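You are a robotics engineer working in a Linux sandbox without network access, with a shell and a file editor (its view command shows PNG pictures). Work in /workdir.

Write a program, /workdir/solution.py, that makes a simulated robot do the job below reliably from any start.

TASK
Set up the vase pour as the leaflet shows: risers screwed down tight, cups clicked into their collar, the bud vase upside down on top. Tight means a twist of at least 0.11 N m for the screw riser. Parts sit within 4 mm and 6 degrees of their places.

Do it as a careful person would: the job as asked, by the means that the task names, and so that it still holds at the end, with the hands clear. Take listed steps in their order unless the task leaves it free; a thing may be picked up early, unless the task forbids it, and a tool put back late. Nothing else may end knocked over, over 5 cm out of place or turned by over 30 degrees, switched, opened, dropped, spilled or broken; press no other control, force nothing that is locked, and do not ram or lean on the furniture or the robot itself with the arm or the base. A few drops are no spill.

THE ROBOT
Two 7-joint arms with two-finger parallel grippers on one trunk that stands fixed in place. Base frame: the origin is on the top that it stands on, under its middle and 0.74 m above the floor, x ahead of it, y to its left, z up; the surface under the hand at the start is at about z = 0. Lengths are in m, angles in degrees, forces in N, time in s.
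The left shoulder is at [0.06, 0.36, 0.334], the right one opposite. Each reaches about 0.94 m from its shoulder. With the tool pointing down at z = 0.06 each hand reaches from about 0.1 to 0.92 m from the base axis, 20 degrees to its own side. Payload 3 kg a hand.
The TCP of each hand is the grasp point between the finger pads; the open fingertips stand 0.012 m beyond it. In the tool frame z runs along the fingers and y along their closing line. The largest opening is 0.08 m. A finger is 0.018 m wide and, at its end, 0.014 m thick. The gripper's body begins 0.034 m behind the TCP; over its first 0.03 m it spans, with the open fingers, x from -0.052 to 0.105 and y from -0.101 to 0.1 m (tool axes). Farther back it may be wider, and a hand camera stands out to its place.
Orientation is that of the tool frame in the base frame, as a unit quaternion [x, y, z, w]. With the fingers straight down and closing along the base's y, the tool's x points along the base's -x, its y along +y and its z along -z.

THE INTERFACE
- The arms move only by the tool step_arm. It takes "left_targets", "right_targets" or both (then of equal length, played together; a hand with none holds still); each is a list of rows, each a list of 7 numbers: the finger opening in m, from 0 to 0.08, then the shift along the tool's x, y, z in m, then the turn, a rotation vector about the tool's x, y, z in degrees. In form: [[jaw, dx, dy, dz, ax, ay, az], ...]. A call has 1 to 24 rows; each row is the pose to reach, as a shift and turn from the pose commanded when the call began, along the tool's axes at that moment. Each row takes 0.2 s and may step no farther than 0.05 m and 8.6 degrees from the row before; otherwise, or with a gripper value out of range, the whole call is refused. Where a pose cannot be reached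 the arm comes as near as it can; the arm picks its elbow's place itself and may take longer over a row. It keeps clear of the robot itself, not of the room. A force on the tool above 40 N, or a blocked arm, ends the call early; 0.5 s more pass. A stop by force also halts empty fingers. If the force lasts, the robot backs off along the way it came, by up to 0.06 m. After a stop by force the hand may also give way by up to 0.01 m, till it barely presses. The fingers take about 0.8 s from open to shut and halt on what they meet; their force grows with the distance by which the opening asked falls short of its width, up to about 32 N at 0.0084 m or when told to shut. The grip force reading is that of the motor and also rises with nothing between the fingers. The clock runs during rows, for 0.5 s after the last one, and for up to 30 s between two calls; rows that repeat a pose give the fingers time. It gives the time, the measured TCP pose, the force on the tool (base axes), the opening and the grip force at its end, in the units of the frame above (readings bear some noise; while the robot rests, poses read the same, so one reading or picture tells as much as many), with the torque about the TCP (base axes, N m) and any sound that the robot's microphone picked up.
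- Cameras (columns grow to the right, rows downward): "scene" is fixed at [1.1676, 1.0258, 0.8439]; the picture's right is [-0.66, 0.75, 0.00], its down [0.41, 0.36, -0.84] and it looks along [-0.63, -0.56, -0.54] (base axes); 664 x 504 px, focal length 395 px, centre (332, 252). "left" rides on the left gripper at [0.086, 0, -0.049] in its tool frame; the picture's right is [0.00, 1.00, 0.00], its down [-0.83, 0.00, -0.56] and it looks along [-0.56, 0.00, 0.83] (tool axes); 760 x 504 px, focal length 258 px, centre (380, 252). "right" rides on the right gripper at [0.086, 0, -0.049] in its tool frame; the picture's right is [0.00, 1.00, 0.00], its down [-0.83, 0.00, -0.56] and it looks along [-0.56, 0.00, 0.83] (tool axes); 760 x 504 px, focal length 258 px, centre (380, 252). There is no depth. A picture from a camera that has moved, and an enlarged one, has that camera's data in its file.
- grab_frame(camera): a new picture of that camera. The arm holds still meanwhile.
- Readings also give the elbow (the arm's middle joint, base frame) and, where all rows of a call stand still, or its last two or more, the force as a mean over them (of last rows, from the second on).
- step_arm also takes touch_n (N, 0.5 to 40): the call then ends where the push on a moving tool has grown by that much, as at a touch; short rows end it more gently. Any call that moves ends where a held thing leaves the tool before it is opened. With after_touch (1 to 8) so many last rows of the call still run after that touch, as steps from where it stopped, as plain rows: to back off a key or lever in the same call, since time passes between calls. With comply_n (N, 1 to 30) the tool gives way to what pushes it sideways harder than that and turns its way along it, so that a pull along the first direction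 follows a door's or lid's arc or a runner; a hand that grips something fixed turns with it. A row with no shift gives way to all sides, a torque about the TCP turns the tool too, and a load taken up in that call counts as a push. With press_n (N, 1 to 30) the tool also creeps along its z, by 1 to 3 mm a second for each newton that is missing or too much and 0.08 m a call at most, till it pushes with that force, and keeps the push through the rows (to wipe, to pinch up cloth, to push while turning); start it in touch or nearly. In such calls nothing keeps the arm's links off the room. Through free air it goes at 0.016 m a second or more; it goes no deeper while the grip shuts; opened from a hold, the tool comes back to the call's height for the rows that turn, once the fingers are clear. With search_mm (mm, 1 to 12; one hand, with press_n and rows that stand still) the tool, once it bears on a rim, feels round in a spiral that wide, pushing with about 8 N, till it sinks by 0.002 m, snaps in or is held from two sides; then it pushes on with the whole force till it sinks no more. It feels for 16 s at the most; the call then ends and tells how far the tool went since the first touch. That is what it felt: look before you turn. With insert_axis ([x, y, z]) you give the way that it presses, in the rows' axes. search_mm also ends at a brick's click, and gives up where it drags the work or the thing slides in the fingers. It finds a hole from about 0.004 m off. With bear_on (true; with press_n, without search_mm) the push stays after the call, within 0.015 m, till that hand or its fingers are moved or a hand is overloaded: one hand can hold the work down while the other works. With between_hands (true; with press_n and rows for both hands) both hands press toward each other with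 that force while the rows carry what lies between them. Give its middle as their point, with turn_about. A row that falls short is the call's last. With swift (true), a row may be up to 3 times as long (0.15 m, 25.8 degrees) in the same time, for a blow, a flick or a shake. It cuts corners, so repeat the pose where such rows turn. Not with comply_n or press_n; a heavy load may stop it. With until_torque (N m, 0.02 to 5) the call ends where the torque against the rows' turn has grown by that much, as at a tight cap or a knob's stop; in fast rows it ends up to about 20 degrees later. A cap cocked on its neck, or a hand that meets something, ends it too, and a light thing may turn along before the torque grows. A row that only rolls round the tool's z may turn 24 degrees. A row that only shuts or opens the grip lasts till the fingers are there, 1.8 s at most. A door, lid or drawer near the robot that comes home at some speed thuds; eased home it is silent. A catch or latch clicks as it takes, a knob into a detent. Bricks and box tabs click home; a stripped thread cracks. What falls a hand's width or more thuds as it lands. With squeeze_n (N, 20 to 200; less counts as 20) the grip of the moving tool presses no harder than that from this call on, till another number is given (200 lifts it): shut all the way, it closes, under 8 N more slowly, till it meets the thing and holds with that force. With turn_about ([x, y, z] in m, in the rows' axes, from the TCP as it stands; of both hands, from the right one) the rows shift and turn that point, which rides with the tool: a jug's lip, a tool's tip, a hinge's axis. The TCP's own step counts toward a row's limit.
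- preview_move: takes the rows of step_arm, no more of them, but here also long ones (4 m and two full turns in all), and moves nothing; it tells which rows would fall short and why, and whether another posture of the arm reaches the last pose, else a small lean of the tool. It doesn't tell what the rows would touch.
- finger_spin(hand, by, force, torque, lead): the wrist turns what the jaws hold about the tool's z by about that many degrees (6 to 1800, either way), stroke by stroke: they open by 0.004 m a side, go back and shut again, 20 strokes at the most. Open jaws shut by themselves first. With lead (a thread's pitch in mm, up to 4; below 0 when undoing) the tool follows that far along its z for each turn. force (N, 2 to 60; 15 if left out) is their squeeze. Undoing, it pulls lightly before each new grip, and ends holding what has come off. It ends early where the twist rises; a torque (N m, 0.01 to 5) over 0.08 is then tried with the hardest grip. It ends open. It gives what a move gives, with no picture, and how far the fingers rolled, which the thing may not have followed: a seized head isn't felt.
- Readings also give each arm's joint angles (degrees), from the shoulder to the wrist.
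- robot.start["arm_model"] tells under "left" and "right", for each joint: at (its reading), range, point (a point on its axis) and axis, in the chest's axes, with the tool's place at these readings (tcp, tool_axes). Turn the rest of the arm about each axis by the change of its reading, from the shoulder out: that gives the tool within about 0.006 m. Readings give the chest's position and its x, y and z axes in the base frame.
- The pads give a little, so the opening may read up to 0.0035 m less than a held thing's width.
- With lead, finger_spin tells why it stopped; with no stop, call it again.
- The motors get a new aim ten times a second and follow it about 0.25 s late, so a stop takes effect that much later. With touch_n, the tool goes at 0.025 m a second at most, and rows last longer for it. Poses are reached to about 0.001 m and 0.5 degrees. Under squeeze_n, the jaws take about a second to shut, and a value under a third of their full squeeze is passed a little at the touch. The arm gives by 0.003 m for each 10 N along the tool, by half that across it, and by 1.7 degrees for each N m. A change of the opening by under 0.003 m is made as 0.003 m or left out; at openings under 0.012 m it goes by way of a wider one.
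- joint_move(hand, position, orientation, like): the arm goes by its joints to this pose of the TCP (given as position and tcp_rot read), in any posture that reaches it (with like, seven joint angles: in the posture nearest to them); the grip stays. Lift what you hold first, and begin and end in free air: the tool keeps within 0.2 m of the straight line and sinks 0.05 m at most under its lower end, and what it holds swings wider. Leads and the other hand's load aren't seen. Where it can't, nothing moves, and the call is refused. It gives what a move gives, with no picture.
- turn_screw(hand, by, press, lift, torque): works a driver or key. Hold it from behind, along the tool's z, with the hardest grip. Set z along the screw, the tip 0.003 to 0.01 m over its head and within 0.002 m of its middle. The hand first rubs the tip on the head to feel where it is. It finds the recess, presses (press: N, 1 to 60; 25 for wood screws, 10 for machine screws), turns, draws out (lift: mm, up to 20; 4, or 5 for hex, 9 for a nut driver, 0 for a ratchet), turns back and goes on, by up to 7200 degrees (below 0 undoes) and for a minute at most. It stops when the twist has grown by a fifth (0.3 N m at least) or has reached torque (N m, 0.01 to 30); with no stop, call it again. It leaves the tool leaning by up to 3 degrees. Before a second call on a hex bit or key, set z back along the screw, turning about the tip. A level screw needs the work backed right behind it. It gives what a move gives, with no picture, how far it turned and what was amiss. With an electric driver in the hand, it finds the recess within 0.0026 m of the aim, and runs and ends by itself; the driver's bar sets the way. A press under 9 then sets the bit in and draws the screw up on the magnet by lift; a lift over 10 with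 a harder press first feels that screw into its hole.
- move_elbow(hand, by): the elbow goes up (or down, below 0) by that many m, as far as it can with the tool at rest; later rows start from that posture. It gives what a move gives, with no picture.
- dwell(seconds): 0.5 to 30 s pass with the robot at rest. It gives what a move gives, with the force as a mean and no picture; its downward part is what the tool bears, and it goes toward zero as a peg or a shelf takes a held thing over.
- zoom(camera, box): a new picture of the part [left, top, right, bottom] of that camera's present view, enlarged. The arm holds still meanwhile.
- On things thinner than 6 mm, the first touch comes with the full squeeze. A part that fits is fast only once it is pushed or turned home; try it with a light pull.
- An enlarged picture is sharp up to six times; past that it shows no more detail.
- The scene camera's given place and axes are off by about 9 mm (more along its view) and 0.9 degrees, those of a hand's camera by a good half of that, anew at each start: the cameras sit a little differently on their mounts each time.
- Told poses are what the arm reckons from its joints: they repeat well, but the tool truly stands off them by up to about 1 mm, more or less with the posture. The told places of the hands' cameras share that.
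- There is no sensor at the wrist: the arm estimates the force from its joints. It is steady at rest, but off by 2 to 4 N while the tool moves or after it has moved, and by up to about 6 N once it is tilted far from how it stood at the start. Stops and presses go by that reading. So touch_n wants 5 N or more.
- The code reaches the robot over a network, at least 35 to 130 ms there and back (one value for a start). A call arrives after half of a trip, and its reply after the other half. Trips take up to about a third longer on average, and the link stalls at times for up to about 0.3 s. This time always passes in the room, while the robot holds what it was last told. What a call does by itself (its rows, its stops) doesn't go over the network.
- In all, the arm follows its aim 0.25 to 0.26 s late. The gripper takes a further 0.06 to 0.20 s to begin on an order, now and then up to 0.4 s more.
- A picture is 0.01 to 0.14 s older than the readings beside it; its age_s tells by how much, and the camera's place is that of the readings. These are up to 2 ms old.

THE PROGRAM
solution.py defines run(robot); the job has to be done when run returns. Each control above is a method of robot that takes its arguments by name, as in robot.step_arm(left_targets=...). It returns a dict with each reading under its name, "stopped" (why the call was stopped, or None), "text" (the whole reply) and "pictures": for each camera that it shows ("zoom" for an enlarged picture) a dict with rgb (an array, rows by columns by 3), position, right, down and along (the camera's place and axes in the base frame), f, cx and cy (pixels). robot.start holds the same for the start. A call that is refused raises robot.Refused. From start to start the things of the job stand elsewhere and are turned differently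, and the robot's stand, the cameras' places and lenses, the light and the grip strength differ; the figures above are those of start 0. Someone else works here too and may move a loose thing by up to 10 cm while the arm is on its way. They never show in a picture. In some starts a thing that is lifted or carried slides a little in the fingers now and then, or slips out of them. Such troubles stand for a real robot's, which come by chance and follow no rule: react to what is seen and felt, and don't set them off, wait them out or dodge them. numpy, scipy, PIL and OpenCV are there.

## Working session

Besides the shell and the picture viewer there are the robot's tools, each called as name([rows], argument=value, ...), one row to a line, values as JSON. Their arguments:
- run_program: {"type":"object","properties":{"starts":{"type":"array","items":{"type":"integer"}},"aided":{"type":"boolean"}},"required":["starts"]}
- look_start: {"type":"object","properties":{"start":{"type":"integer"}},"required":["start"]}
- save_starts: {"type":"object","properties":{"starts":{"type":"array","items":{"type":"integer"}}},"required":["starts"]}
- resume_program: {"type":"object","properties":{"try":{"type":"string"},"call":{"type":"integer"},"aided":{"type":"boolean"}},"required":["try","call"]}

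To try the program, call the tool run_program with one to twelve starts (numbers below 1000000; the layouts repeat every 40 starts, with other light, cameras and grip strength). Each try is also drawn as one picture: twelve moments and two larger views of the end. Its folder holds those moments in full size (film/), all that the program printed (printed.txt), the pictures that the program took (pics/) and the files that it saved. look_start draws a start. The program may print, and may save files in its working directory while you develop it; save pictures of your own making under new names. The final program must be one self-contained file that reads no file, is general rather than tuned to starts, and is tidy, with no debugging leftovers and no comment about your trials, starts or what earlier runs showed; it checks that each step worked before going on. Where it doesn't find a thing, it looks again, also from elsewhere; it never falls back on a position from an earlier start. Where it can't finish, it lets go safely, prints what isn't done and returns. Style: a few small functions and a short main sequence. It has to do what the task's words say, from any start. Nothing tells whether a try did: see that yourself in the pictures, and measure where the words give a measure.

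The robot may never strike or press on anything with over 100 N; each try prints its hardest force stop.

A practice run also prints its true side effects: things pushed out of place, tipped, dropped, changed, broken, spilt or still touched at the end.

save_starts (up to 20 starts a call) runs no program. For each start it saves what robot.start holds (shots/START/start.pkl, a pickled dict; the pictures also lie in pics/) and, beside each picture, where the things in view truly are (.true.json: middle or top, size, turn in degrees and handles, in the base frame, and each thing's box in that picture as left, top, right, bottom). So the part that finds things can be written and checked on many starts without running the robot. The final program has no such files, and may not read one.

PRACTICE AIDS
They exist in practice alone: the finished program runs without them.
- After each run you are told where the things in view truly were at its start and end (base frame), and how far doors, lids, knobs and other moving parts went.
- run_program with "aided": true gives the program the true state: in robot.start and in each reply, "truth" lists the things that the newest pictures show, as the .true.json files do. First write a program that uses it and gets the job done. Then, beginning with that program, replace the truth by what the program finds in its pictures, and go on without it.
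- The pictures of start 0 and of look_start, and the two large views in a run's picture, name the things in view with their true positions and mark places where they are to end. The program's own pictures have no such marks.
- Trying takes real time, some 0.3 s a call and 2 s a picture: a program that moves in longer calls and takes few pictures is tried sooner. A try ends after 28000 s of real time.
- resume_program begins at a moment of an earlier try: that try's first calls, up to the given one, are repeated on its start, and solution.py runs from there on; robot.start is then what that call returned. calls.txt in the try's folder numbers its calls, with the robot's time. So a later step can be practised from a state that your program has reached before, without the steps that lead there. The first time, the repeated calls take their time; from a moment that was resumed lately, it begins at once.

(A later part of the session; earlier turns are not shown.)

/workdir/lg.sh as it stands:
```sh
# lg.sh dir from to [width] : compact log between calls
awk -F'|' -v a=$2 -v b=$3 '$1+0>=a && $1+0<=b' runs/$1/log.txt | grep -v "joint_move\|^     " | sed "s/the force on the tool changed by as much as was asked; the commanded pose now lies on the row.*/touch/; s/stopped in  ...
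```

```bash
cd /workdir && cat runs/017_start14/printed.txt | tail -30; bash lg.sh 017_start14 39 600 200 | grep -v "^[0-9]*|[0-9]*  s {}" | head -330
```

```text
39|61 survey 
39|61 === STEP 1 fit_riser cpu 30
43|82 refit riser [533.7 -312.8 25.9] tilt 89.1 yaw 159.2 | err [-0.3 -0.8 -0.1] tilt 90 yaw -111.0 sup 0.83 moved [-0.4 -0.1 0.3]
43|82 plan right riser tool tilt 22 cam z -0.37 pitch 67 at [533.2 -312.6 30.0]
44|86 s  r [571.3 -198.3 153.1] w51.0 F[-2.0, -0.1, -2.1] Tz0.04 
46|90 s  r [512.7 -304.2 85.3] w51.0 F[-0.6, 1.5, -0.9] Tz-0.2 
48|93 s {'touch_n': 8} r [533.0 -313.9 30.6] w51.0 F[-0.7, 1.2, -2.7] Tz-0.2 
49|94 s {'squeeze_n': 200} r [532.9 -313.9 30.6] w35.2 F[-0.7, 1.2, -2.7] Tz-0.21 
50|95 s  r [533.1 -313.8 70.6] w35.2 F[0.4, 0.5, -1.7] Tz-0.14 
51|97 s  r [533.5 -313.8 160.0] w35.2 F[0.4, 0.9, -0.8] Tz-0.18 
54|103 s  r [466.9 -326.9 56.3] w35.2 F[-1.7, 2.1, -1.5] Tz0.37 
55|103 held riser [464.8 -325.7 54.9] tilt 16.0 yaw 150.5 | err [1.8 -0.7 0.9] tilt 17 yaw -121.0 truth-expected in tool [0.4 -0.3 2.0]
56|104 s  r [466.6 -325.6 43.4] w35.2 F[-2.6, 1.7, -0.4] Tz0.36 
57|105 s {'touch_n': 5} r [467.3 -326.3 38.2] w35.2 F[-2.9, 1.3, -1.0] Tz0.41 
58|106 s {'touch_n': 5} r [467.6 -326.4 37.8] w35.2 F[-1.9, 1.3, -0.3] Tz0.41 ["STOP 4: touch
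58|106 lowered, above goal 0.9
59|108 s  r [467.6 -326.4 37.7] w50.0 F[-2.1, 1.6, -0.8] Tz0.41 
60|109 s  r [508.1 -349.9 75.2] w50.0 F[-2.3, 1.4, -0.7] Tz0.43 
61|110 s  r [508.1 -349.9 75.2] w80.0 F[-2.3, 1.4, -0.6] Tz0.42 
62|112 s  r [507.7 -350.1 230.1] w80.0 F[-1.5, 3.8, 0.3] Tz0.57 
64|115 s  r [523.3 -430.7 160.3] w80.0 F[-0.3, 1.9, -0.2] Tz0.19 
67|118 refit riser [466.2 -327.7 31.2] tilt 0.0 yaw 0.0 | err [0.2 -0.7 -0.8] tilt 0 yaw -127.0 sup 0.86 moved [0.7 -2.5 -1.3]
71|123 pan pan [591.1 -36.8 10.0] tilt 0.0 yaw 0.3 | err [0.1 -0.8 0.0] tilt 0 yaw 0.0
71|123 plan right riser tool tilt 0 cam z -0.00 pitch 0 at [466.2 -327.7 34.0]
72|124 s  r [537.2 121.9 235.1] w51.0 F[-1.1, -0.2, -0.5] Tz-0.12 
76|132 s {'touch_n': 8} r [466.3 -327.7 34.6] w51.0 F[0.7, 0.3, -0.8] Tz0.02 
77|133 s {'squeeze_n': 200} r [466.3 -327.6 34.6] w35.4 F[-0.9, 0.1, -0.3] Tz-0.08 
78|134 s  r [466.1 -327.6 74.0] w35.4 F[0.5, 0.7, -1.4] Tz-0.1 
79|135 s  r [466.2 -327.9 110.6] w35.4 F[-0.2, 1.5, -1.4] Tz0.02 
81|138 s  r [528.3 -75.9 72.6] w35.4 F[-0.8, 1.0, -0.7] Tz-0.07 
82|138 held riser [528.3 -75.9 70.1] tilt 0.4 yaw -123.7 | err [0.3 0.1 0.1] tilt 1 yaw -127.0 truth-expected in tool [0.3 0.1 0.1]
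83|139 s  r [527.1 -75.5 59.6] w35.4 F[-0.2, 0.4, -0.4] Tz0.02 
84|141 s {'touch_n': 5} r [528.0 -75.2 52.4] w35.4 F[-0.5, 0.1, -1.1] Tz0.06 ["STOP 6: touch
84|141 lowered, above goal 7.4
85|143 s {'press_n': 8, 'search_mm': 4} r [527.7 -75.6 45.7] w35.2 F[-0.1, 0.6, 0.7] Tz-0.03 ['the right tool went since the first touch: [-0.0004, -0.0003, -0.0064]', 'STOP 3: it sank and bears again
86|144 s {'touch_n': 5} r [527.7 -75.6 45.7] w35.2 F[0.8, 1.1, -2.3] Tz-0.03 
87|145 s {'touch_n': 5} r [527.7 -75.6 45.7] w35.2 F[-1.2, -0.1, 2.7] Tz-0.03 
87|145 lowered, above goal 0.7
88|146 s  r [527.5 -75.7 44.0] w50.0 F[0.5, 0.8, 0.1] Tz-0.06 
89|148 s  r [527.1 -75.8 105.0] w50.0 F[-0.8, 0.7, -0.6] Tz-0.04 
90|149 s  r [527.2 -75.7 104.7] w53.2 F[-0.8, 0.7, -0.6] Tz-0.04 
92|152 s {'touch_n': 8} r [527.4 -76.3 45.6] w53.2 F[0.1, 1.1, -1.3] Tz0.06 
93|219    finger_spin {'by': 1200, 'torque': 0.25, 'lead': 1.25} r [527.8 -76.5 42.5] w53.8 F[-0.3, 0.1, -0.2] Tz0.01 ['fingers rolled: 1050.0', 'strokes: 7']
94|283    finger_spin {'by': 1200, 'torque': 0.25, 'lead': 1.25} r [527.5 -76.9 40.0] w53.2 F[-0.3, 0.7, 0.8] Tz0.05 ['fingers rolled: 900.0', 'strokes: 6']
95|319    finger_spin {'by': 1200, 'torque': 0.25, 'lead': 1.25} r [526.9 -76.5 39.3] w53.0 F[0.6, 1.0, -1.1] Tz-0.12 ['fingers rolled: 191.0', 'strokes: 4', 'stopped: the twist at the wrist rose to t
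96|321 s  r [527.2 -76.4 99.1] w53.0 F[-0.9, 2.0, -1.4] Tz-0.1 
97|322 s  r [527.3 -76.4 99.2] w23.0 F[-0.8, 1.8, -1.4] Tz-0.09 
99|324 s  r [527.8 -75.5 73.1] w23.0 F[-1.1, 1.0, -0.5] Tz0.0 
100|326 s {'touch_n': 5} r [527.8 -75.5 60.6] w23.0 F[-0.5, 0.9, 1.7] Tz0.03 ["STOP 9: touch
100|326 top at 48.6
101|328 s  r [527.9 -75.2 120.7] w23.0 F[1.6, 1.2, -0.7] Tz-0.01 
101|328 === STEP 2 fit_riser cpu 35
102|330 s  r [527.8 -75.3 120.7] w79.6 F[1.5, 1.1, -0.6] Tz0.0 
106|334 refit riser [628.9 -438.0 26.1] tilt 94.2 yaw 33.8 | err [-0.1 -1.0 0.1] tilt 90 yaw 125.0 sup 0.77 moved [0.3 -0.1 -0.1]
106|334 plan right riser tool tilt 51 cam z 0.73 pitch 45 at [630.7 -437.5 29.4]
107|337 s  r [610.1 -319.8 154.0] w50.4 F[0.3, 3.4, -0.7] Tz0.03 
110|343 s {'touch_n': 8} r [629.5 -436.9 29.3] w50.4 F[-1.5, 0.3, -0.7] Tz0.24 
111|345 s {'squeeze_n': 200} r [629.9 -436.8 29.3] w34.2 F[-0.8, 1.1, -1.4] Tz0.26 
112|346 s  r [629.8 -437.3 69.7] w34.2 F[0.7, 2.1, -1.8] Tz0.31 
113|348 s  r [629.4 -437.2 159.9] w34.2 F[0.1, 1.5, -2.1] Tz0.25 
116|353 s  r [689.5 -341.4 55.5] w34.2 F[-1.5, 2.5, -1.3] Tz0.09 
117|353 held riser [690.4 -339.8 53.6] tilt 7.8 yaw 60.6 | err [-0.6 -0.8 -0.4] tilt 3 yaw 133.0 truth-expected in tool [-1.0 -0.1 0.3]
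118|354 s  r [689.2 -341.5 42.1] w34.2 F[-0.8, 1.6, -1.1] Tz0.17 
119|355 s {'touch_n': 5} r [689.0 -341.3 37.4] w34.2 F[-0.7, 3.0, -0.2] Tz0.15 
120|357 s {'touch_n': 5} r [689.7 -341.6 34.8] w34.2 F[-1.2, 2.1, 1.9] Tz0.08 
120|357 lowered, above goal -0.8
121|358 s  r [689.2 -342.0 33.1] w50.2 F[-1.2, 1.8, 1.2] Tz0.1 
122|359 s  r [670.7 -373.4 81.0] w50.2 F[1.3, 1.9, 1.3] Tz0.27 
123|361 s  r [671.0 -373.3 81.1] w80.0 F[1.5, 1.8, 1.5] Tz0.29 
127|366 refit riser [689.9 -340.6 31.4] tilt 0.0 yaw 0.0 | err [-0.1 -0.6 -0.6] tilt 0 yaw 133.0 sup 0.63 moved [-0.7 -0.6 0.8]
131|370 pan pan [592.5 -37.1 10.0] tilt 0.0 yaw 0.0 | err [0.5 -0.1 0.0] tilt 0 yaw 0.0
131|370 plan right riser tool tilt 0 cam z -0.00 pitch 0 at [689.9 -340.6 34.0]
132|372 s  r [538.6 122.3 235.1] w50.0 F[0.7, 1.2, 0.7] Tz0.0 
135|377 s {'touch_n': 8} r [689.7 -340.1 33.7] w50.0 F[0.8, 2.4, -0.3] Tz0.03 
136|379 s {'squeeze_n': 200} r [689.7 -340.1 33.4] w35.6 F[2.1, 0.9, -0.5] Tz-0.04 
137|380 s  r [689.4 -340.1 73.2] w35.6 F[1.1, 1.1, -0.8] Tz-0.02 
138|382 s  r [689.2 -339.6 111.1] w35.6 F[0.1, 1.8, -1.9] Tz-0.03 
140|386 s  r [529.0 2.1 73.5] w35.6 F[0.2, 1.6, -1.2] Tz0.02 
141|386 held riser [529.0 2.1 71.0] tilt 0.3 yaw 176.0 | err [0.0 -0.9 0.0] tilt 0 yaw 178.0 truth-expected in tool [-0.6 0.6 -0.0]
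142|387 s  r [528.4 1.0 59.7] w35.6 F[-1.6, 1.4, 0.3] Tz-0.01 
143|389 s {'touch_n': 5} r [528.8 0.9 46.7] w35.6 F[-0.7, 1.6, -1.2] Tz-0.01 
144|390 s {'touch_n': 5} r [528.2 1.0 44.6] w35.6 F[-1.4, 1.3, -0.5] Tz-0.02 ["STOP 3: touch
144|390 lowered, above goal -0.4
145|391 s  r [529.1 0.8 44.4] w49.6 F[-0.8, 1.5, -1.0] Tz-0.14 
146|392 s  r [528.8 0.9 104.2] w49.6 F[-0.4, 0.9, -1.9] Tz0.15 
147|393 s  r [528.9 1.0 104.2] w52.8 F[-0.4, 0.9, -1.6] Tz0.15 
149|396 s {'touch_n': 8} r [528.4 1.1 44.1] w52.8 F[-0.1, 1.1, 0.0] Tz-0.1 
150|463    finger_spin {'by': 1200, 'torque': 0.25, 'lead': 1.25} r [528.4 0.2 41.0] w54.4 F[0.8, 0.2, -1.0] Tz-0.07 ['fingers rolled: 1040.0', 'strokes: 7']
151|528    finger_spin {'by': 1200, 'torque': 0.25, 'lead': 1.25} r [527.7 0.8 37.4] w54.0 F[0.5, 3.2, -0.5] Tz0.0 ['fingers rolled: 900.0', 'strokes: 6']
152|564    finger_spin {'by': 1200, 'torque': 0.25, 'lead': 1.25} r [527.0 -0.2 36.3] w53.8 F[0.0, 1.2, -0.2] Tz-0.06 ['fingers rolled: 209.0', 'strokes: 4', 'stopped: the twist at the wrist rose to t
153|566 s  r [527.1 0.1 96.0] w53.8 F[1.0, 0.9, 0.0] Tz-0.06 
154|567 s  r [527.4 0.2 96.1] w22.8 F[1.0, 0.9, 0.2] Tz-0.04 
156|570 s  r [527.9 1.3 71.9] w22.8 F[1.1, 1.5, 0.0] Tz0.03 
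157|572 s {'touch_n': 5} r [528.8 0.9 60.7] w22.8 F[-0.1, -0.1, -0.5] Tz0.05 ["STOP 8: touch
157|572 top at 48.7
158|573 s  r [528.1 0.4 120.4] w22.8 F[-0.3, 2.1, 0.8] Tz-0.09 
158|573 === STEP 3 fit_riser cpu 39
159|575 s  r [528.2 0.4 120.2] w79.6 F[0.0, 2.3, 1.1] Tz-0.09 
163|579 refit riser [630.8 -298.0 25.7] tilt 89.0 yaw 29.9 | err [-0.2 0.0 -0.3] tilt 90 yaw 120.0 sup 0.81 moved [-0.2 -0.2 -0.9]
163|579 plan right riser tool tilt 44 cam z 0.69 pitch 45 at [632.1 -297.2 29.5]
164|582 s  r [667.0 -183.2 154.6] w50.4 F[0.3, 1.6, -0.4] Tz0.1 
167|586 s {'touch_n': 8} r [631.3 -297.0 29.4] w50.4 F[-2.5, 1.7, -1.1] Tz0.3 
168|588 s {'squeeze_n': 200} r [631.3 -296.9 29.5] w35.2 F[-2.6, 1.6, -0.8] Tz0.3 
169|589 s  r [631.5 -297.2 69.5] w35.2 F[-2.3, 0.7, -1.2] Tz0.22 
170|591 s  r [631.1 -297.4 159.9] w35.2 F[-2.5, 0.6, -1.9] Tz0.25 
173|596 s  r [673.7 -293.9 55.4] w35.2 F[0.2, 0.3, -2.4] Tz-0.14 
174|596 held riser [675.3 -294.9 53.5] tilt 8.0 yaw -29.6 | err [-0.7 0.1 -0.5] tilt 9 yaw 60.0 truth-expected in tool [-0.8 0.2 0.0]
175|597 s  r [672.6 -293.5 41.0] w35.2 F[0.6, 0.6, -1.9] Tz-0.2 
176|598 s {'touch_n': 5} r [673.6 -294.3 38.2] w35.2 F[0.8, 0.5, -0.9] Tz-0.27 
177|600 s {'touch_n': 5} r [673.9 -294.5 35.1] w35.2 F[1.0, -0.6, 0.6] Tz-0.27 
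177|600 lowered, above goal -0.5
178|601 s  r [673.1 -293.8 33.5] w50.2 F[0.8, 0.4, -2.0] Tz-0.15 
179|602 s  r [642.0 -276.4 81.2] w50.2 F[1.1, -0.2, 0.1] Tz-0.11 
180|604 s  r [642.0 -276.3 80.8] w80.0 F[0.9, -0.7, -0.2] Tz-0.07 
181|606 s  r [641.4 -276.3 230.4] w80.0 F[1.9, 0.4, -2.3] Tz-0.21 
184|611 s  r [735.1 -399.8 159.8] w80.0 F[-0.9, 0.2, -1.3] Tz0.11 
187|613 refit riser [675.0 -295.9 31.0] tilt 0.0 yaw 0.0 | err [-0.0 -0.9 -1.0] tilt 0 yaw 60.0 sup 0.72 moved [-0.6 -0.4 -0.0]
191|616 pan pan [591.5 -37.2 10.0] tilt 0.0 yaw 0.3 | err [0.5 -0.2 0.0] tilt 0 yaw 0.0
191|616 plan right riser tool tilt 0 cam z -0.00 pitch 0 at [675.0 -295.9 34.0]
192|618 s  r [540.2 123.0 235.0] w51.0 F[0.3, 0.2, -0.9] Tz-0.02 
195|624 s {'touch_n': 8} r [675.4 -294.6 34.3] w51.0 F[1.0, 1.2, -1.0] Tz0.1 
196|625 s {'squeeze_n': 200} r [675.3 -295.2 34.6] w35.6 F[-0.8, 1.6, 2.2] Tz0.07 
197|626 s  r [674.6 -295.4 73.9] w35.6 F[0.1, 0.3, -0.4] Tz-0.06 
198|628 s  r [675.3 -295.4 110.0] w35.6 F[-0.8, 1.2, -1.2] Tz0.0 
200|630 s  r [655.4 -75.1 72.6] w35.4 F[0.6, 2.1, -1.4] Tz0.03 
201|630 held riser [655.4 -75.1 70.1] tilt 0.1 yaw 112.6 | err [0.4 -0.1 0.1] tilt 0 yaw 89.0 truth-expected in tool [0.2 0.4 0.1]
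202|631 s  r [655.1 -75.4 58.8] w35.4 F[-0.8, 1.8, -1.1] Tz0.03 
203|633 s {'touch_n': 5} r [655.2 -74.9 47.7] w35.4 F[-0.3, 1.1, -1.1] Tz-0.01 
204|634 s {'touch_n': 5} r [655.3 -75.2 45.4] w35.4 F[-0.3, 2.7, 0.4] Tz0.03 ["STOP 5: touch
204|634 lowered, above goal 0.4
205|636 s  r [655.3 -75.2 45.3] w50.4 F[-0.3, 2.8, 0.1] Tz0.03 
206|637 s  r [656.1 -74.7 105.0] w50.4 F[-0.1, 1.4, -0.9] Tz-0.12 
207|638 s  r [656.3 -74.6 105.5] w50.4 F[-0.8, 0.7, -0.3] Tz-0.09 
209|641 s {'touch_n': 8} r [655.0 -75.8 45.1] w50.4 F[-0.4, 3.0, -0.6] Tz0.14 
210|708    finger_spin {'by': 1200, 'torque': 0.25, 'lead': 1.25} r [654.7 -76.0 41.2] w54.2 F[-0.3, -0.1, -1.1] Tz-0.09 ['fingers rolled: 1050.0', 'strokes: 7']
211|775    finger_spin {'by': 1200, 'torque': 0.25, 'lead': 1.25} r [654.3 -76.5 38.5] w54.6 F[-0.4, 0.7, -1.0] Tz0.01 ['fingers rolled: 900.0', 'strokes: 6']
212|812    finger_spin {'by': 1200, 'torque': 0.25, 'lead': 1.25} r [654.5 -76.7 38.5] w52.8 F[-0.2, 1.3, -1.3] Tz-0.01 ['fingers rolled: 217.0', 'strokes: 4', 'stopped: the twist at the wrist rose to
213|814 s  r [654.8 -77.9 98.1] w52.8 F[0.3, 0.5, -0.8] Tz0.01 
214|815 s  r [654.9 -77.8 98.2] w22.8 F[0.6, 0.8, -0.8] Tz0.01 
216|818 s  r [655.7 -75.1 73.2] w22.8 F[0.2, -0.6, -1.3] Tz0.07 
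217|820 s {'touch_n': 5} r [655.3 -75.6 60.8] w22.8 F[0.1, 2.0, -1.8] Tz0.07 ["STOP 10: touch
217|820 top at 48.8
218|822 s  r [655.0 -75.3 120.3] w22.8 F[2.4, 1.6, -2.2] Tz-0.03 
218|822 === STEP 4 fit_riser cpu 42
219|823 s  r [655.2 -75.3 120.2] w79.6 F[2.3, 1.7, -2.1] Tz-0.04 
223|827 refit riser [625.3 -367.8 25.2] tilt 88.9 yaw 86.1 | err [0.3 -0.8 -0.8] tilt 90 yaw 176.0 sup 0.88 moved [0.2 -0.4 -2.0]
223|827 plan right riser tool tilt 51 cam z 0.78 pitch 38 at [625.4 -366.0 29.0]
224|831 s  r [674.1 -258.0 155.3] w50.8 F[0.5, 1.6, -0.9] Tz0.1 
227|836 s {'touch_n': 8} r [625.7 -365.8 28.2] w50.8 F[-0.7, -1.5, 0.0] Tz-0.21 
228|837 s {'squeeze_n': 200} r [625.9 -365.8 28.3] w35.6 F[0.2, -0.1, -1.3] Tz-0.25 
229|838 s  r [625.0 -366.0 67.5] w35.6 F[2.3, -0.6, -2.3] Tz-0.33 
230|840 s  r [625.0 -364.9 161.1] w35.6 F[1.5, 0.1, -1.4] Tz-0.25 
233|845 s  r [674.8 -371.9 53.2] w35.6 F[0.8, 2.5, 0.1] Tz0.1 
234|845 held riser [675.7 -370.3 51.3] tilt 0.3 yaw 161.6 | err [0.7 -0.3 0.3] tilt 2 yaw 150.0 truth-expected in tool [0.3 0.8 0.2]
235|846 s  r [673.2 -371.1 39.5] w35.6 F[-0.5, 2.4, -0.9] Tz0.13 
236|848 s {'touch_n': 5} r [674.1 -371.5 34.9] w35.6 F[-2.2, 2.3, -1.9] Tz0.05 
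237|849 s {'touch_n': 5} r [674.5 -371.6 33.9] w35.6 F[-0.2, 2.8, -0.6] Tz0.12 ["STOP 4: touch
237|849 lowered, above goal 0.5
238|850 s  r [674.5 -371.6 33.9] w49.6 F[1.1, 2.5, -0.4] Tz0.22 
239|852 s  r [656.0 -402.7 81.1] w49.6 F[0.4, 2.8, -0.6] Tz0.17 
240|854 s  r [656.1 -402.6 81.0] w79.6 F[0.5, 2.7, -0.5] Tz0.17 
244|858 refit riser [675.4 -371.1 31.2] tilt 0.0 yaw 0.0 | err [0.4 -1.1 -0.8] tilt 0 yaw 149.0 sup 0.70 moved [0.0 -1.0 -0.8]
248|862 pan pan [591.7 -37.1 10.0] tilt 0.0 yaw -0.5 | err [0.7 -0.1 0.0] tilt 0 yaw -1.0
248|862 plan right riser tool tilt 0 cam z -0.00 pitch 0 at [675.4 -371.1 34.0]
249|863 s  r [539.5 122.5 235.4] w50.6 F[-0.5, 0.8, -0.1] Tz0.04 
252|869 s {'touch_n': 8} r [675.2 -371.1 33.3] w50.6 F[0.5, 1.4, -1.3] Tz0.04 
253|870 s {'squeeze_n': 200} r [675.1 -371.0 33.5] w35.0 F[1.2, 1.0, 0.1] Tz0.05 
254|872 s  r [675.5 -371.1 73.3] w35.0 F[0.4, 1.4, -0.7] Tz-0.14 
255|874 s  r [675.9 -371.2 160.7] w35.0 F[-0.6, 1.0, -1.9] Tz0.04 
257|877 s  r [655.5 -0.7 72.7] w35.0 F[-1.1, 0.9, 0.3] Tz0.06 
258|877 held riser [655.5 -0.7 70.2] tilt 0.1 yaw -157.8 | err [0.5 -0.7 -0.8] tilt 0 yaw -167.0 truth-expected in tool [-0.1 0.9 -0.8]
259|879 s  r [655.4 2.1 59.3] w35.0 F[0.5, 1.0, -1.1] Tz0.02 
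260|881 s {'touch_n': 5} r [655.2 0.6 47.3] w35.0 F[0.0, 3.1, -1.2] Tz0.02 
261|883 s {'touch_n': 5} r [655.3 0.4 44.4] w34.8 F[0.8, 1.2, 0.4] Tz-0.01 ["STOP 5: touch
261|883 lowered, above goal -0.6
262|884 s  r [655.3 0.4 44.4] w49.8 F[0.4, 0.6, 0.2] Tz-0.03 
263|886 s  r [655.0 -0.3 104.4] w49.8 F[0.7, 1.4, -0.3] Tz0.05 
264|887 s  r [655.2 -0.3 104.5] w52.8 F[0.7, 1.4, -0.3] Tz0.03 
266|890 s {'touch_n': 8} r [655.3 0.8 43.9] w52.8 F[0.2, 1.4, -0.6] Tz0.02 
267|956    finger_spin {'by': 1200, 'torque': 0.25, 'lead': 1.25} r [655.3 -0.0 40.7] w53.2 F[0.3, 0.0, -1.4] Tz0.06 ['fingers rolled: 1040.0', 'strokes: 7']
268|1020    finger_spin {'by': 1200, 'torque': 0.25, 'lead': 1.25} r [655.3 -0.0 37.6] w52.2 F[-0.6, 2.0, 0.2] Tz0.05 ['fingers rolled: 890.0', 'strokes: 6']
269|1058    finger_spin {'by': 1200, 'torque': 0.25, 'lead': 1.25} r [654.9 -1.0 37.4] w52.8 F[1.0, 1.6, -0.2] Tz-0.1 ['fingers rolled: 209.0', 'strokes: 4', 'stopped: the twist at the wrist rose to t
270|1059 s  r [654.7 -0.5 97.1] w52.8 F[-0.3, -0.1, 0.4] Tz0.06 
271|1060 s  r [654.8 -0.5 97.1] w22.8 F[-0.3, 0.0, 0.6] Tz0.04 
272|1061 s  r [654.3 -0.5 110.1] w22.8 F[-0.5, 0.9, 0.2] Tz-0.08 
274|1064 s  r [655.6 0.7 89.4] w22.8 F[-0.3, 0.9, -0.5] Tz-0.02 
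275|1065 s  r [655.0 0.1 73.1] w22.8 F[-0.7, 1.6, -0.7] Tz-0.09 
276|1067 s {'touch_n': 5} r [655.1 0.4 60.8] w22.8 F[-2.1, 1.4, 0.6] Tz0.02 ["STOP 8: touch
276|1067 top at 48.8
277|1068 s  r [654.8 0.1 120.3] w22.8 F[1.5, 0.5, -1.0] Tz-0.04 
277|1068 === STEP 5 fit_canvas cpu 45
278|1070 s  r [655.0 0.3 120.5] w80.0 F[1.5, 0.9, -1.1] Tz-0.06 
282|1074 pan pan [590.2 -38.4 10.0] tilt 0.0 yaw -1.2 | err [0.2 -0.4 0.0] tilt 0 yaw -1.0
288|1084 refit canvas [636.5 250.7 44.0] tilt 0.0 yaw 90.5 | err [-1.5 -1.3 -1.0] tilt 0 yaw 91.0 sup 0.98 moved [-0.5 0.4 -2.5]
288|1084 carry 0.1 turn 88 [('[568.4 156.0 38.0]', 15, np.float64(-0.26)), ('[704.6 345.5 38.0]', 15, np.float64(-0.26))]
290|1102 s  l [419.9 460.0 340.1] w40.0 F[2.5, 0.9, 1.2] Tz0.13 
294|1108 s  r [420.9 -459.3 339.7] w40.0 F[-0.1, 1.5, 0.4] Tz-0.06 
298|1116 s {'touch_n': 8} r [563.4 149.5 37.5] w40.0 F[-0.8, 1.9, 0.3] Tz0.07 
299|1119 s {'touch_n': 8} l [709.2 351.9 38.2] w40.0 F[-0.2, 2.3, 1.1] Tz0.16 
300|1120    dwell {'seconds': 0.5} 
300|1120 clamp 0.3
301|1122 s  r [567.5 153.6 37.9] w40.0 F[-0.2, 1.3, 0.7] Tz-0.05 l [705.8 347.0 37.8] w40.0 F[2.0, 2.5, 1.0] Tz0.13 
302|1123    dwell {'seconds': 0.5} 
302|1123 clamp 1.1
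303|1123 s  r [567.7 154.6 37.7] w40.0 F[-0.2, 2.3, 0.6] Tz-0.06 l [705.3 346.1 37.7] w40.0 F[1.5, 1.9, -0.3] Tz0.13 
304|1124    dwell {'seconds': 0.5} 
304|1124 clamp 0.3
305|1125 s  r [568.3 155.5 37.8] w40.0 F[-1.5, 3.1, 0.4] Tz-0.13 l [704.8 345.4 37.6] w40.0 F[1.4, 2.0, 0.2] Tz0.2 
306|1126    dwell {'seconds': 0.5} 
306|1126 clamp 0.3
307|1127 s  r [568.8 156.0 37.7] w40.0 F[-3.1, 1.1, 1.4] Tz-0.12 l [704.2 344.6 37.5] w40.0 F[2.3, 3.2, -0.8] Tz0.11 
308|1128    dwell {'seconds': 0.5} 
308|1128 clamp 2.7
309|1129 s  r [568.9 156.3 37.4] w40.2 F[-4.4, -1.1, 1.8] Tz-0.09 l [704.2 344.8 37.6] w40.2 F[3.0, 4.7, -0.4] Tz0.09 
310|1130    dwell {'seconds': 0.5} 
310|1130 clamp 5.1
311|1131 s  r [569.3 156.4 37.2] w40.4 F[-4.3, -3.6, 1.3] Tz-0.1 l [703.7 344.9 38.3] w40.4 F[4.4, 7.7, -0.8] Tz0.0 
312|1132    dwell {'seconds': 0.5} 
312|1132 clamp 7.1
313|1133 s  r [569.3 157.2 36.4] w38.8 F[-5.4, -7.1, 1.6] Tz-0.03 l [704.0 346.1 38.9] w39.0 F[6.7, 10.8, 0.1] Tz-0.01 
314|1134    dwell {'seconds': 0.5} 
314|1134 clamp 10.7
315|1140 s  r [676.0 -88.7 93.9] w40.0 F[3.6, -2.8, -0.2] Tz0.08 l [516.2 83.7 95.0] w38.6 F[-4.2, 5.8, -1.6] Tz-0.01 
316|1143 s  r [684.5 -110.7 64.4] w37.4 F[8.0, -4.9, 0.1] Tz0.17 l [495.2 33.8 67.0] w34.8 F[-12.3, 11.1, -0.3] Tz0.07 
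317|1144    dwell {'seconds': 0.5} 
317|1144 clamp 9.6
318|1145 s  r [683.1 -109.4 64.7] w41.4 F[6.6, -4.2, -0.3] Tz-0.05 l [496.9 32.1 68.4] w39.0 F[-7.8, 7.3, -3.4] Tz0.0 
319|1146 s {'touch_n': 5} r [684.2 -109.6 63.5] w41.2 F[-0.5, 0.0, 0.4] Tz0.01 l [496.7 31.9 68.2] w41.0 F[0.3, 2.1, 0.5] Tz0.02 ["STOP 3: touch
320|1149 s  r [692.2 -115.1 63.8] w40.2 F[-0.8, 1.2, -0.3] Tz0.09 l [488.8 38.0 68.2] w40.0 F[0.5, 0.8, 0.8] Tz0.07 
321|1150 s  r [692.3 -116.3 124.0] w40.2 F[0.2, 2.9, 0.6] Tz0.25 
322|1152 s  l [488.2 38.4 127.5] w40.0 F[1.0, 1.8, -0.4] Tz0.02 
322|1152 laid canvas [590.4 -39.0 70.8] tilt 0.5 yaw 179.2 | err [-47.6 -291.0 25.8] tilt 0 yaw 91.0 place [590.2 -38.4 55.5]
324|1156 s  r [692.4 -116.3 123.8] w80.0 F[-0.2, 2.3, 0.9] Tz0.22 
328|1161 pan pan [591.3 -39.8 10.0] tilt 0.0 yaw -1.1 | err [0.3 -0.8 0.0] tilt 0 yaw -1.0
332|1165 refit canvas [589.5 -39.7 56.5] tilt 0.0 yaw 179.5 | err [-1.5 -0.7 -0.5] tilt 0 yaw 180.0 sup 0.42 moved [-0.8 -0.7 -14.3]
332|1165 === STEP 6 stand_on_canvas cpu 59
336|1168 refit level [697.6 -222.1 22.7] tilt 0.0 yaw 157.0 | err [-0.4 -0.1 -0.3] tilt 0 yaw 157.0 sup 0.87 moved [-0.2 0.1 -2.2]
336|1168 plan right level tool tilt 0 cam z 0.00 pitch 0 at [697.6 -222.1 28.0]
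337|1171 s  r [721.4 -104.4 153.2] w30.2 F[0.4, 1.8, 0.1] Tz0.09 
340|1176 s {'touch_n': 8} r [696.7 -221.4 28.3] w30.2 F[0.5, 0.7, -1.3] Tz0.06 
341|1177 s {'squeeze_n': 200} r [696.6 -221.4 28.3] w16.0 F[0.7, 0.7, -1.3] Tz0.08 
342|1178 s  r [697.3 -221.4 68.0] w16.0 F[-1.1, 1.0, -1.6] Tz-0.04 
343|1180 s  r [696.9 -221.8 160.1] w16.0 F[-0.1, 0.1, -0.4] Tz-0.05 
345|1184 s  r [510.3 -38.2 103.0] w16.0 F[1.4, 1.5, -0.3] Tz-0.07 
346|1184 held level [510.3 -38.2 97.5] tilt 0.1 yaw 88.7 | err [0.3 -1.2 0.5] tilt 0 yaw -91.0 truth-expected in tool [-1.2 0.3 0.5]
347|1185 s  r [510.3 -38.2 89.0] w16.0 F[1.2, 1.0, 2.2] Tz0.07 
348|1186 s {'touch_n': 5} r [510.3 -38.6 85.4] w16.0 F[0.5, 0.0, 0.0] Tz0.05 
349|1187 s {'touch_n': 5} r [510.5 -38.2 84.1] w16.0 F[0.9, 0.5, 0.5] Tz-0.01 ["STOP 5: touch
349|1187 lowered, above goal 1.1
350|1188 s  r [510.5 -38.2 84.1] w31.0 F[1.0, 0.5, 0.0] Tz0.01 
351|1190 s  r [510.1 -38.3 144.2] w31.0 F[0.2, 0.7, -0.9] Tz-0.07 
352|1191 s  r [510.0 -38.2 144.0] w80.0 F[0.2, 0.7, -0.8] Tz-0.07 
356|1194 refit level [510.1 -38.0 78.3] tilt 0.0 yaw 88.7 | err [0.1 -1.0 -0.7] tilt 0 yaw -91.0 sup 0.92 moved [-0.4 0.2 -0.3]
356|1194 === STEP 7 stand_on_canvas cpu 60
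358|1199 s  l [419.8 460.3 339.6] w80.0 F[1.0, 1.9, 0.6] Tz0.21 
362|1204 refit wide cup [446.4 194.2 46.2] tilt 0.0 yaw 0.0 | err [-1.6 -0.8 -0.8] tilt 0 yaw -146.0 sup 0.65 moved [-0.4 0.2 -0.4]
362|1204 plan left wide cup tool tilt 0 cam z -0.00 pitch 0 at [446.4 194.2 70.0]
365|1210 s {'touch_n': 8} l [446.3 195.1 70.4] w80.0 F[0.3, 1.1, -0.3] Tz0.12 
366|1212 s {'squeeze_n': 20} l [446.3 195.1 69.9] w46.4 F[0.2, 1.0, -0.3] Tz0.14 
367|1214 s  l [446.4 195.2 110.1] w46.0 F[0.5, 1.9, -2.1] Tz0.02 
368|1216 s  l [445.8 195.5 230.4] w46.0 F[1.2, 1.0, -0.8] Tz0.2 
370|1219 s  l [590.8 -39.4 144.8] w46.0 F[0.5, 3.2, 0.5] Tz0.13 
371|1219 held wide cup [590.8 -39.5 121.3] tilt 0.2 yaw 119.6 | err [-1.2 0.5 -0.7] tilt 0 yaw -147.0 truth-expected in tool [-1.3 0.1 -0.7]
372|1220 s  l [590.6 -39.3 131.0] w46.0 F[1.3, 1.7, -0.2] Tz0.23 
373|1221 s {'touch_n': 5} l [590.0 -39.5 127.6] w46.0 F[0.3, 0.6, 0.0] Tz0.2 
374|1223 s {'touch_n': 5} l [591.4 -39.9 125.7] w46.0 F[0.9, 2.4, 1.3] Tz0.26 ["STOP 5: touch
374|1223 lowered, above goal 0.7
375|1224 s  l [590.3 -39.4 125.6] w80.0 F[1.5, 3.5, 1.0] Tz0.26 
376|1226 s  l [590.5 -40.0 185.4] w80.0 F[0.5, 0.2, -0.7] Tz0.12 
380|1230 refit wide cup [590.6 -41.8 101.5] tilt 0.0 yaw 0.0 | err [-1.4 -1.8 -0.5] tilt 0 yaw -147.0 sup 0.47 moved [-0.7 -1.9 -0.7]
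380|1230 plan left wide cup tool tilt 0 cam z -0.00 pitch 0 at [590.6 -41.8 125.0]
383|1235 s {'touch_n': 8} l [590.3 -41.8 125.5] w80.0 F[1.6, 0.2, 2.1] Tz0.09 
384|1238 s {'squeeze_n': 20} l [590.1 -42.1 124.6] w46.8 F[1.6, 0.1, 2.1] Tz0.1 
385|1240 s  l [590.1 -42.0 165.4] w46.8 F[1.1, 1.9, -0.2] Tz0.02 
387|1241 held wide cup [590.8 -39.6 121.6] tilt 0.2 yaw -105.6 | err [-1.2 0.4 -1.4] tilt 1 yaw -148.0 truth-expected in tool [-1.2 0.3 -1.4]
388|1242 s  l [590.4 -39.9 131.1] w46.8 F[0.1, 0.7, 0.3] Tz0.16 
389|1243 s {'touch_n': 5} l [589.7 -39.8 126.3] w46.8 F[1.0, 0.5, 0.5] Tz0.25 
390|1244 s {'touch_n': 5} l [590.6 -39.9 124.7] w46.8 F[1.3, 2.4, 0.5] Tz0.23 
390|1244 lowered, above goal -0.3
391|1246 s  l [590.7 -40.0 123.4] w79.6 F[0.9, 1.8, 0.1] Tz0.16 
392|1247 s  l [591.1 -39.3 184.0] w79.6 F[1.5, 2.0, -0.2] Tz0.07 
396|1251 refit wide cup [590.2 -41.5 101.5] tilt 0.0 yaw 0.0 | err [-1.8 -1.5 -0.5] tilt 0 yaw -148.0 sup 0.48 moved [-0.4 -1.4 0.3]
396|1251 === STEP 8 click_on cpu 62
402|1260 refit collar [491.1 -413.8 20.9] tilt 0.0 yaw 0.0 | err [0.1 -0.8 -1.1] tilt 0 yaw -17.0 sup 0.90 moved [-0.2 -0.2 -1.1]
406|1266 refit wide cup [592.1 -40.6 100.7] tilt 0.0 yaw 0.0 | err [0.1 -0.6 -1.3] tilt 0 yaw -148.0 sup 0.49 moved [1.9 0.9 -0.9]
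406|1266 plan right collar tool tilt 0 cam z -0.00 pitch 0 at [491.1 -413.8 36.5]
407|1268 s  r [575.0 77.2 229.1] w69.0 F[1.4, 1.3, -0.7] Tz0.08 
410|1274 s  r [491.3 -414.1 96.2] w69.0 F[2.0, 1.3, -0.9] Tz0.1 
412|1277 s {'touch_n': 8} r [491.0 -414.9 36.8] w69.0 F[0.8, 2.7, -0.6] Tz-0.01 
413|1279 s {'squeeze_n': 20} r [490.4 -414.9 36.5] w39.2 F[0.5, 0.7, -0.1] Tz0.01 
414|1281 s  r [490.7 -414.5 76.5] w39.2 F[-0.7, 0.6, -0.1] Tz-0.02 
415|1283 s  r [490.4 -414.6 229.7] w39.2 F[0.8, 1.7, -0.6] Tz0.01 
417|1287 s  r [592.0 -40.2 185.2] w39.2 F[0.3, -0.4, -0.8] Tz0.07 
418|1287 held collar [592.0 -40.1 170.2] tilt 0.2 yaw -75.0 | err [-1.0 -1.1 0.2] tilt 0 yaw -2.0 truth-expected in tool [-1.5 0.5 0.2]
419|1288 s  r [592.1 -39.7 171.4] w39.2 F[-0.3, 0.3, -0.5] Tz0.02 
420|1290 s {'touch_n': 5} r [592.3 -40.6 158.7] w39.2 F[1.5, 1.7, 1.7] Tz-0.06 
421|1292 s {'touch_n': 5} r [592.8 -40.6 158.6] w39.2 F[-0.4, 1.8, -0.2] Tz-0.03 ["STOP 4: touch
421|1292 lowered, above goal 3.9
422|1293 s  r [591.6 -40.8 158.7] w69.2 F[0.7, 1.9, 0.2] Tz-0.02 
423|1295 s  r [592.1 -40.7 218.9] w69.2 F[-0.2, 0.6, -1.4] Tz-0.09 
424|1298 s  r [592.1 -40.7 218.4] w22.8 F[-0.2, 0.6, -1.5] Tz-0.1 
426|1300 s  r [592.3 -40.4 181.8] w22.8 F[0.6, 0.6, 0.3] Tz0.09 
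427|1302 s {'touch_n': 5} r [592.6 -40.2 168.6] w22.8 F[-0.5, 2.9, 0.6] Tz0.06 ["STOP 10: touch
427|1302 top at 156.6
428|1303 s  r [592.7 -40.1 168.5] w22.8 F[-0.3, 2.9, 2.4] Tz0.06 
429|1304 s  r [592.9 -39.9 168.4] w22.8 F[-1.8, 2.1, 6.3] Tz0.06 
430|1306 s  r [592.9 -40.2 168.4] w22.8 F[-1.3, 3.1, 7.9] Tz0.06 
431|1307 s  r [593.4 -39.7 168.2] w22.8 F[-2.1, 2.8, 11.4] Tz0.07 
432|1308 s  r [593.5 -39.7 168.2] w22.8 F[-3.3, 2.2, 13.5] Tz0.07 
433|1309 s  r [593.7 -39.5 168.1] w22.8 F[-4.5, 1.4, 17.1] Tz0.05 
434|1310 s  r [593.7 -39.3 168.0] w22.8 F[-3.8, 0.5, 18.8] Tz0.05 
435|1312 s  r [593.5 -39.4 167.9] w22.8 F[-2.3, 2.2, 20.7] Tz0.02 
436|1313 s  r [594.1 -39.1 167.0] w22.8 F[-1.8, -0.1, 21.8] Tz0.05 ['heard: snap']
437|1314 s  r [592.5 -40.9 174.3] w22.8 F[1.1, 0.1, -0.3] Tz0.0 
438|1316 s  r [592.3 -40.3 235.1] w22.8 F[2.3, 1.1, 0.1] Tz-0.02 
439|1317 s  r [592.3 -40.2 235.1] w80.0 F[2.4, 1.2, 0.0] Tz-0.03 
443|1320 refit collar [593.4 -40.2 142.2] tilt 0.0 yaw 0.0 | err [0.4 -0.2 0.2] tilt 0 yaw -2.0 sup 0.91 moved [0.6 0.3 -1.4]
443|1320 === STEP 9 click_on cpu 64
447|1325 refit slim cup [497.1 -221.0 24.8] tilt 88.1 yaw 75.6 | err [0.1 -0.0 -1.2] tilt 89 yaw 165.0 sup 0.89 moved [-0.4 -0.5 -0.7]
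447|1325 plan right slim cup tool tilt 28 cam z 0.47 pitch 60 at [500.5 -207.6 28.9]
448|1328 s  r [509.9 -101.3 153.5] w52.0 F[0.3, 1.1, -0.1] Tz0.18 
450|1331 s  r [507.9 -180.6 81.8] w52.0 F[-1.1, 0.0, 0.9] Tz-0.02 
452|1334 s {'touch_n': 8} r [500.3 -207.2 28.4] w52.0 F[1.6, 0.1, -0.4] Tz-0.17 
453|1336 s {'squeeze_n': 20} r [500.3 -207.1 28.5] w33.2 F[1.5, 0.2, -0.4] Tz-0.15 
454|1337 s  r [500.5 -207.0 68.5] w33.2 F[1.0, -0.4, -0.2] Tz-0.14 
455|1339 s  r [499.5 -207.1 160.3] w33.2 F[-0.6, 1.2, 0.4] Tz-0.02 
458|1344 s  r [599.9 -312.1 100.6] w33.2 F[-1.1, 2.2, 0.3] Tz0.43 
459|1344 held slim cup [599.9 -309.5 86.6] tilt 0.1 yaw 138.5 | err [-0.1 0.5 0.6] tilt 1 yaw 180.0 truth-expected in tool [0.8 -0.1 -0.1]
460|1345 s  r [600.7 -312.4 86.7] w33.2 F[-1.1, 3.9, 0.0] Tz0.51 
461|1346 s {'touch_n': 5} r [599.2 -312.6 82.4] w33.2 F[-1.4, 2.3, 1.3] Tz0.43 
```

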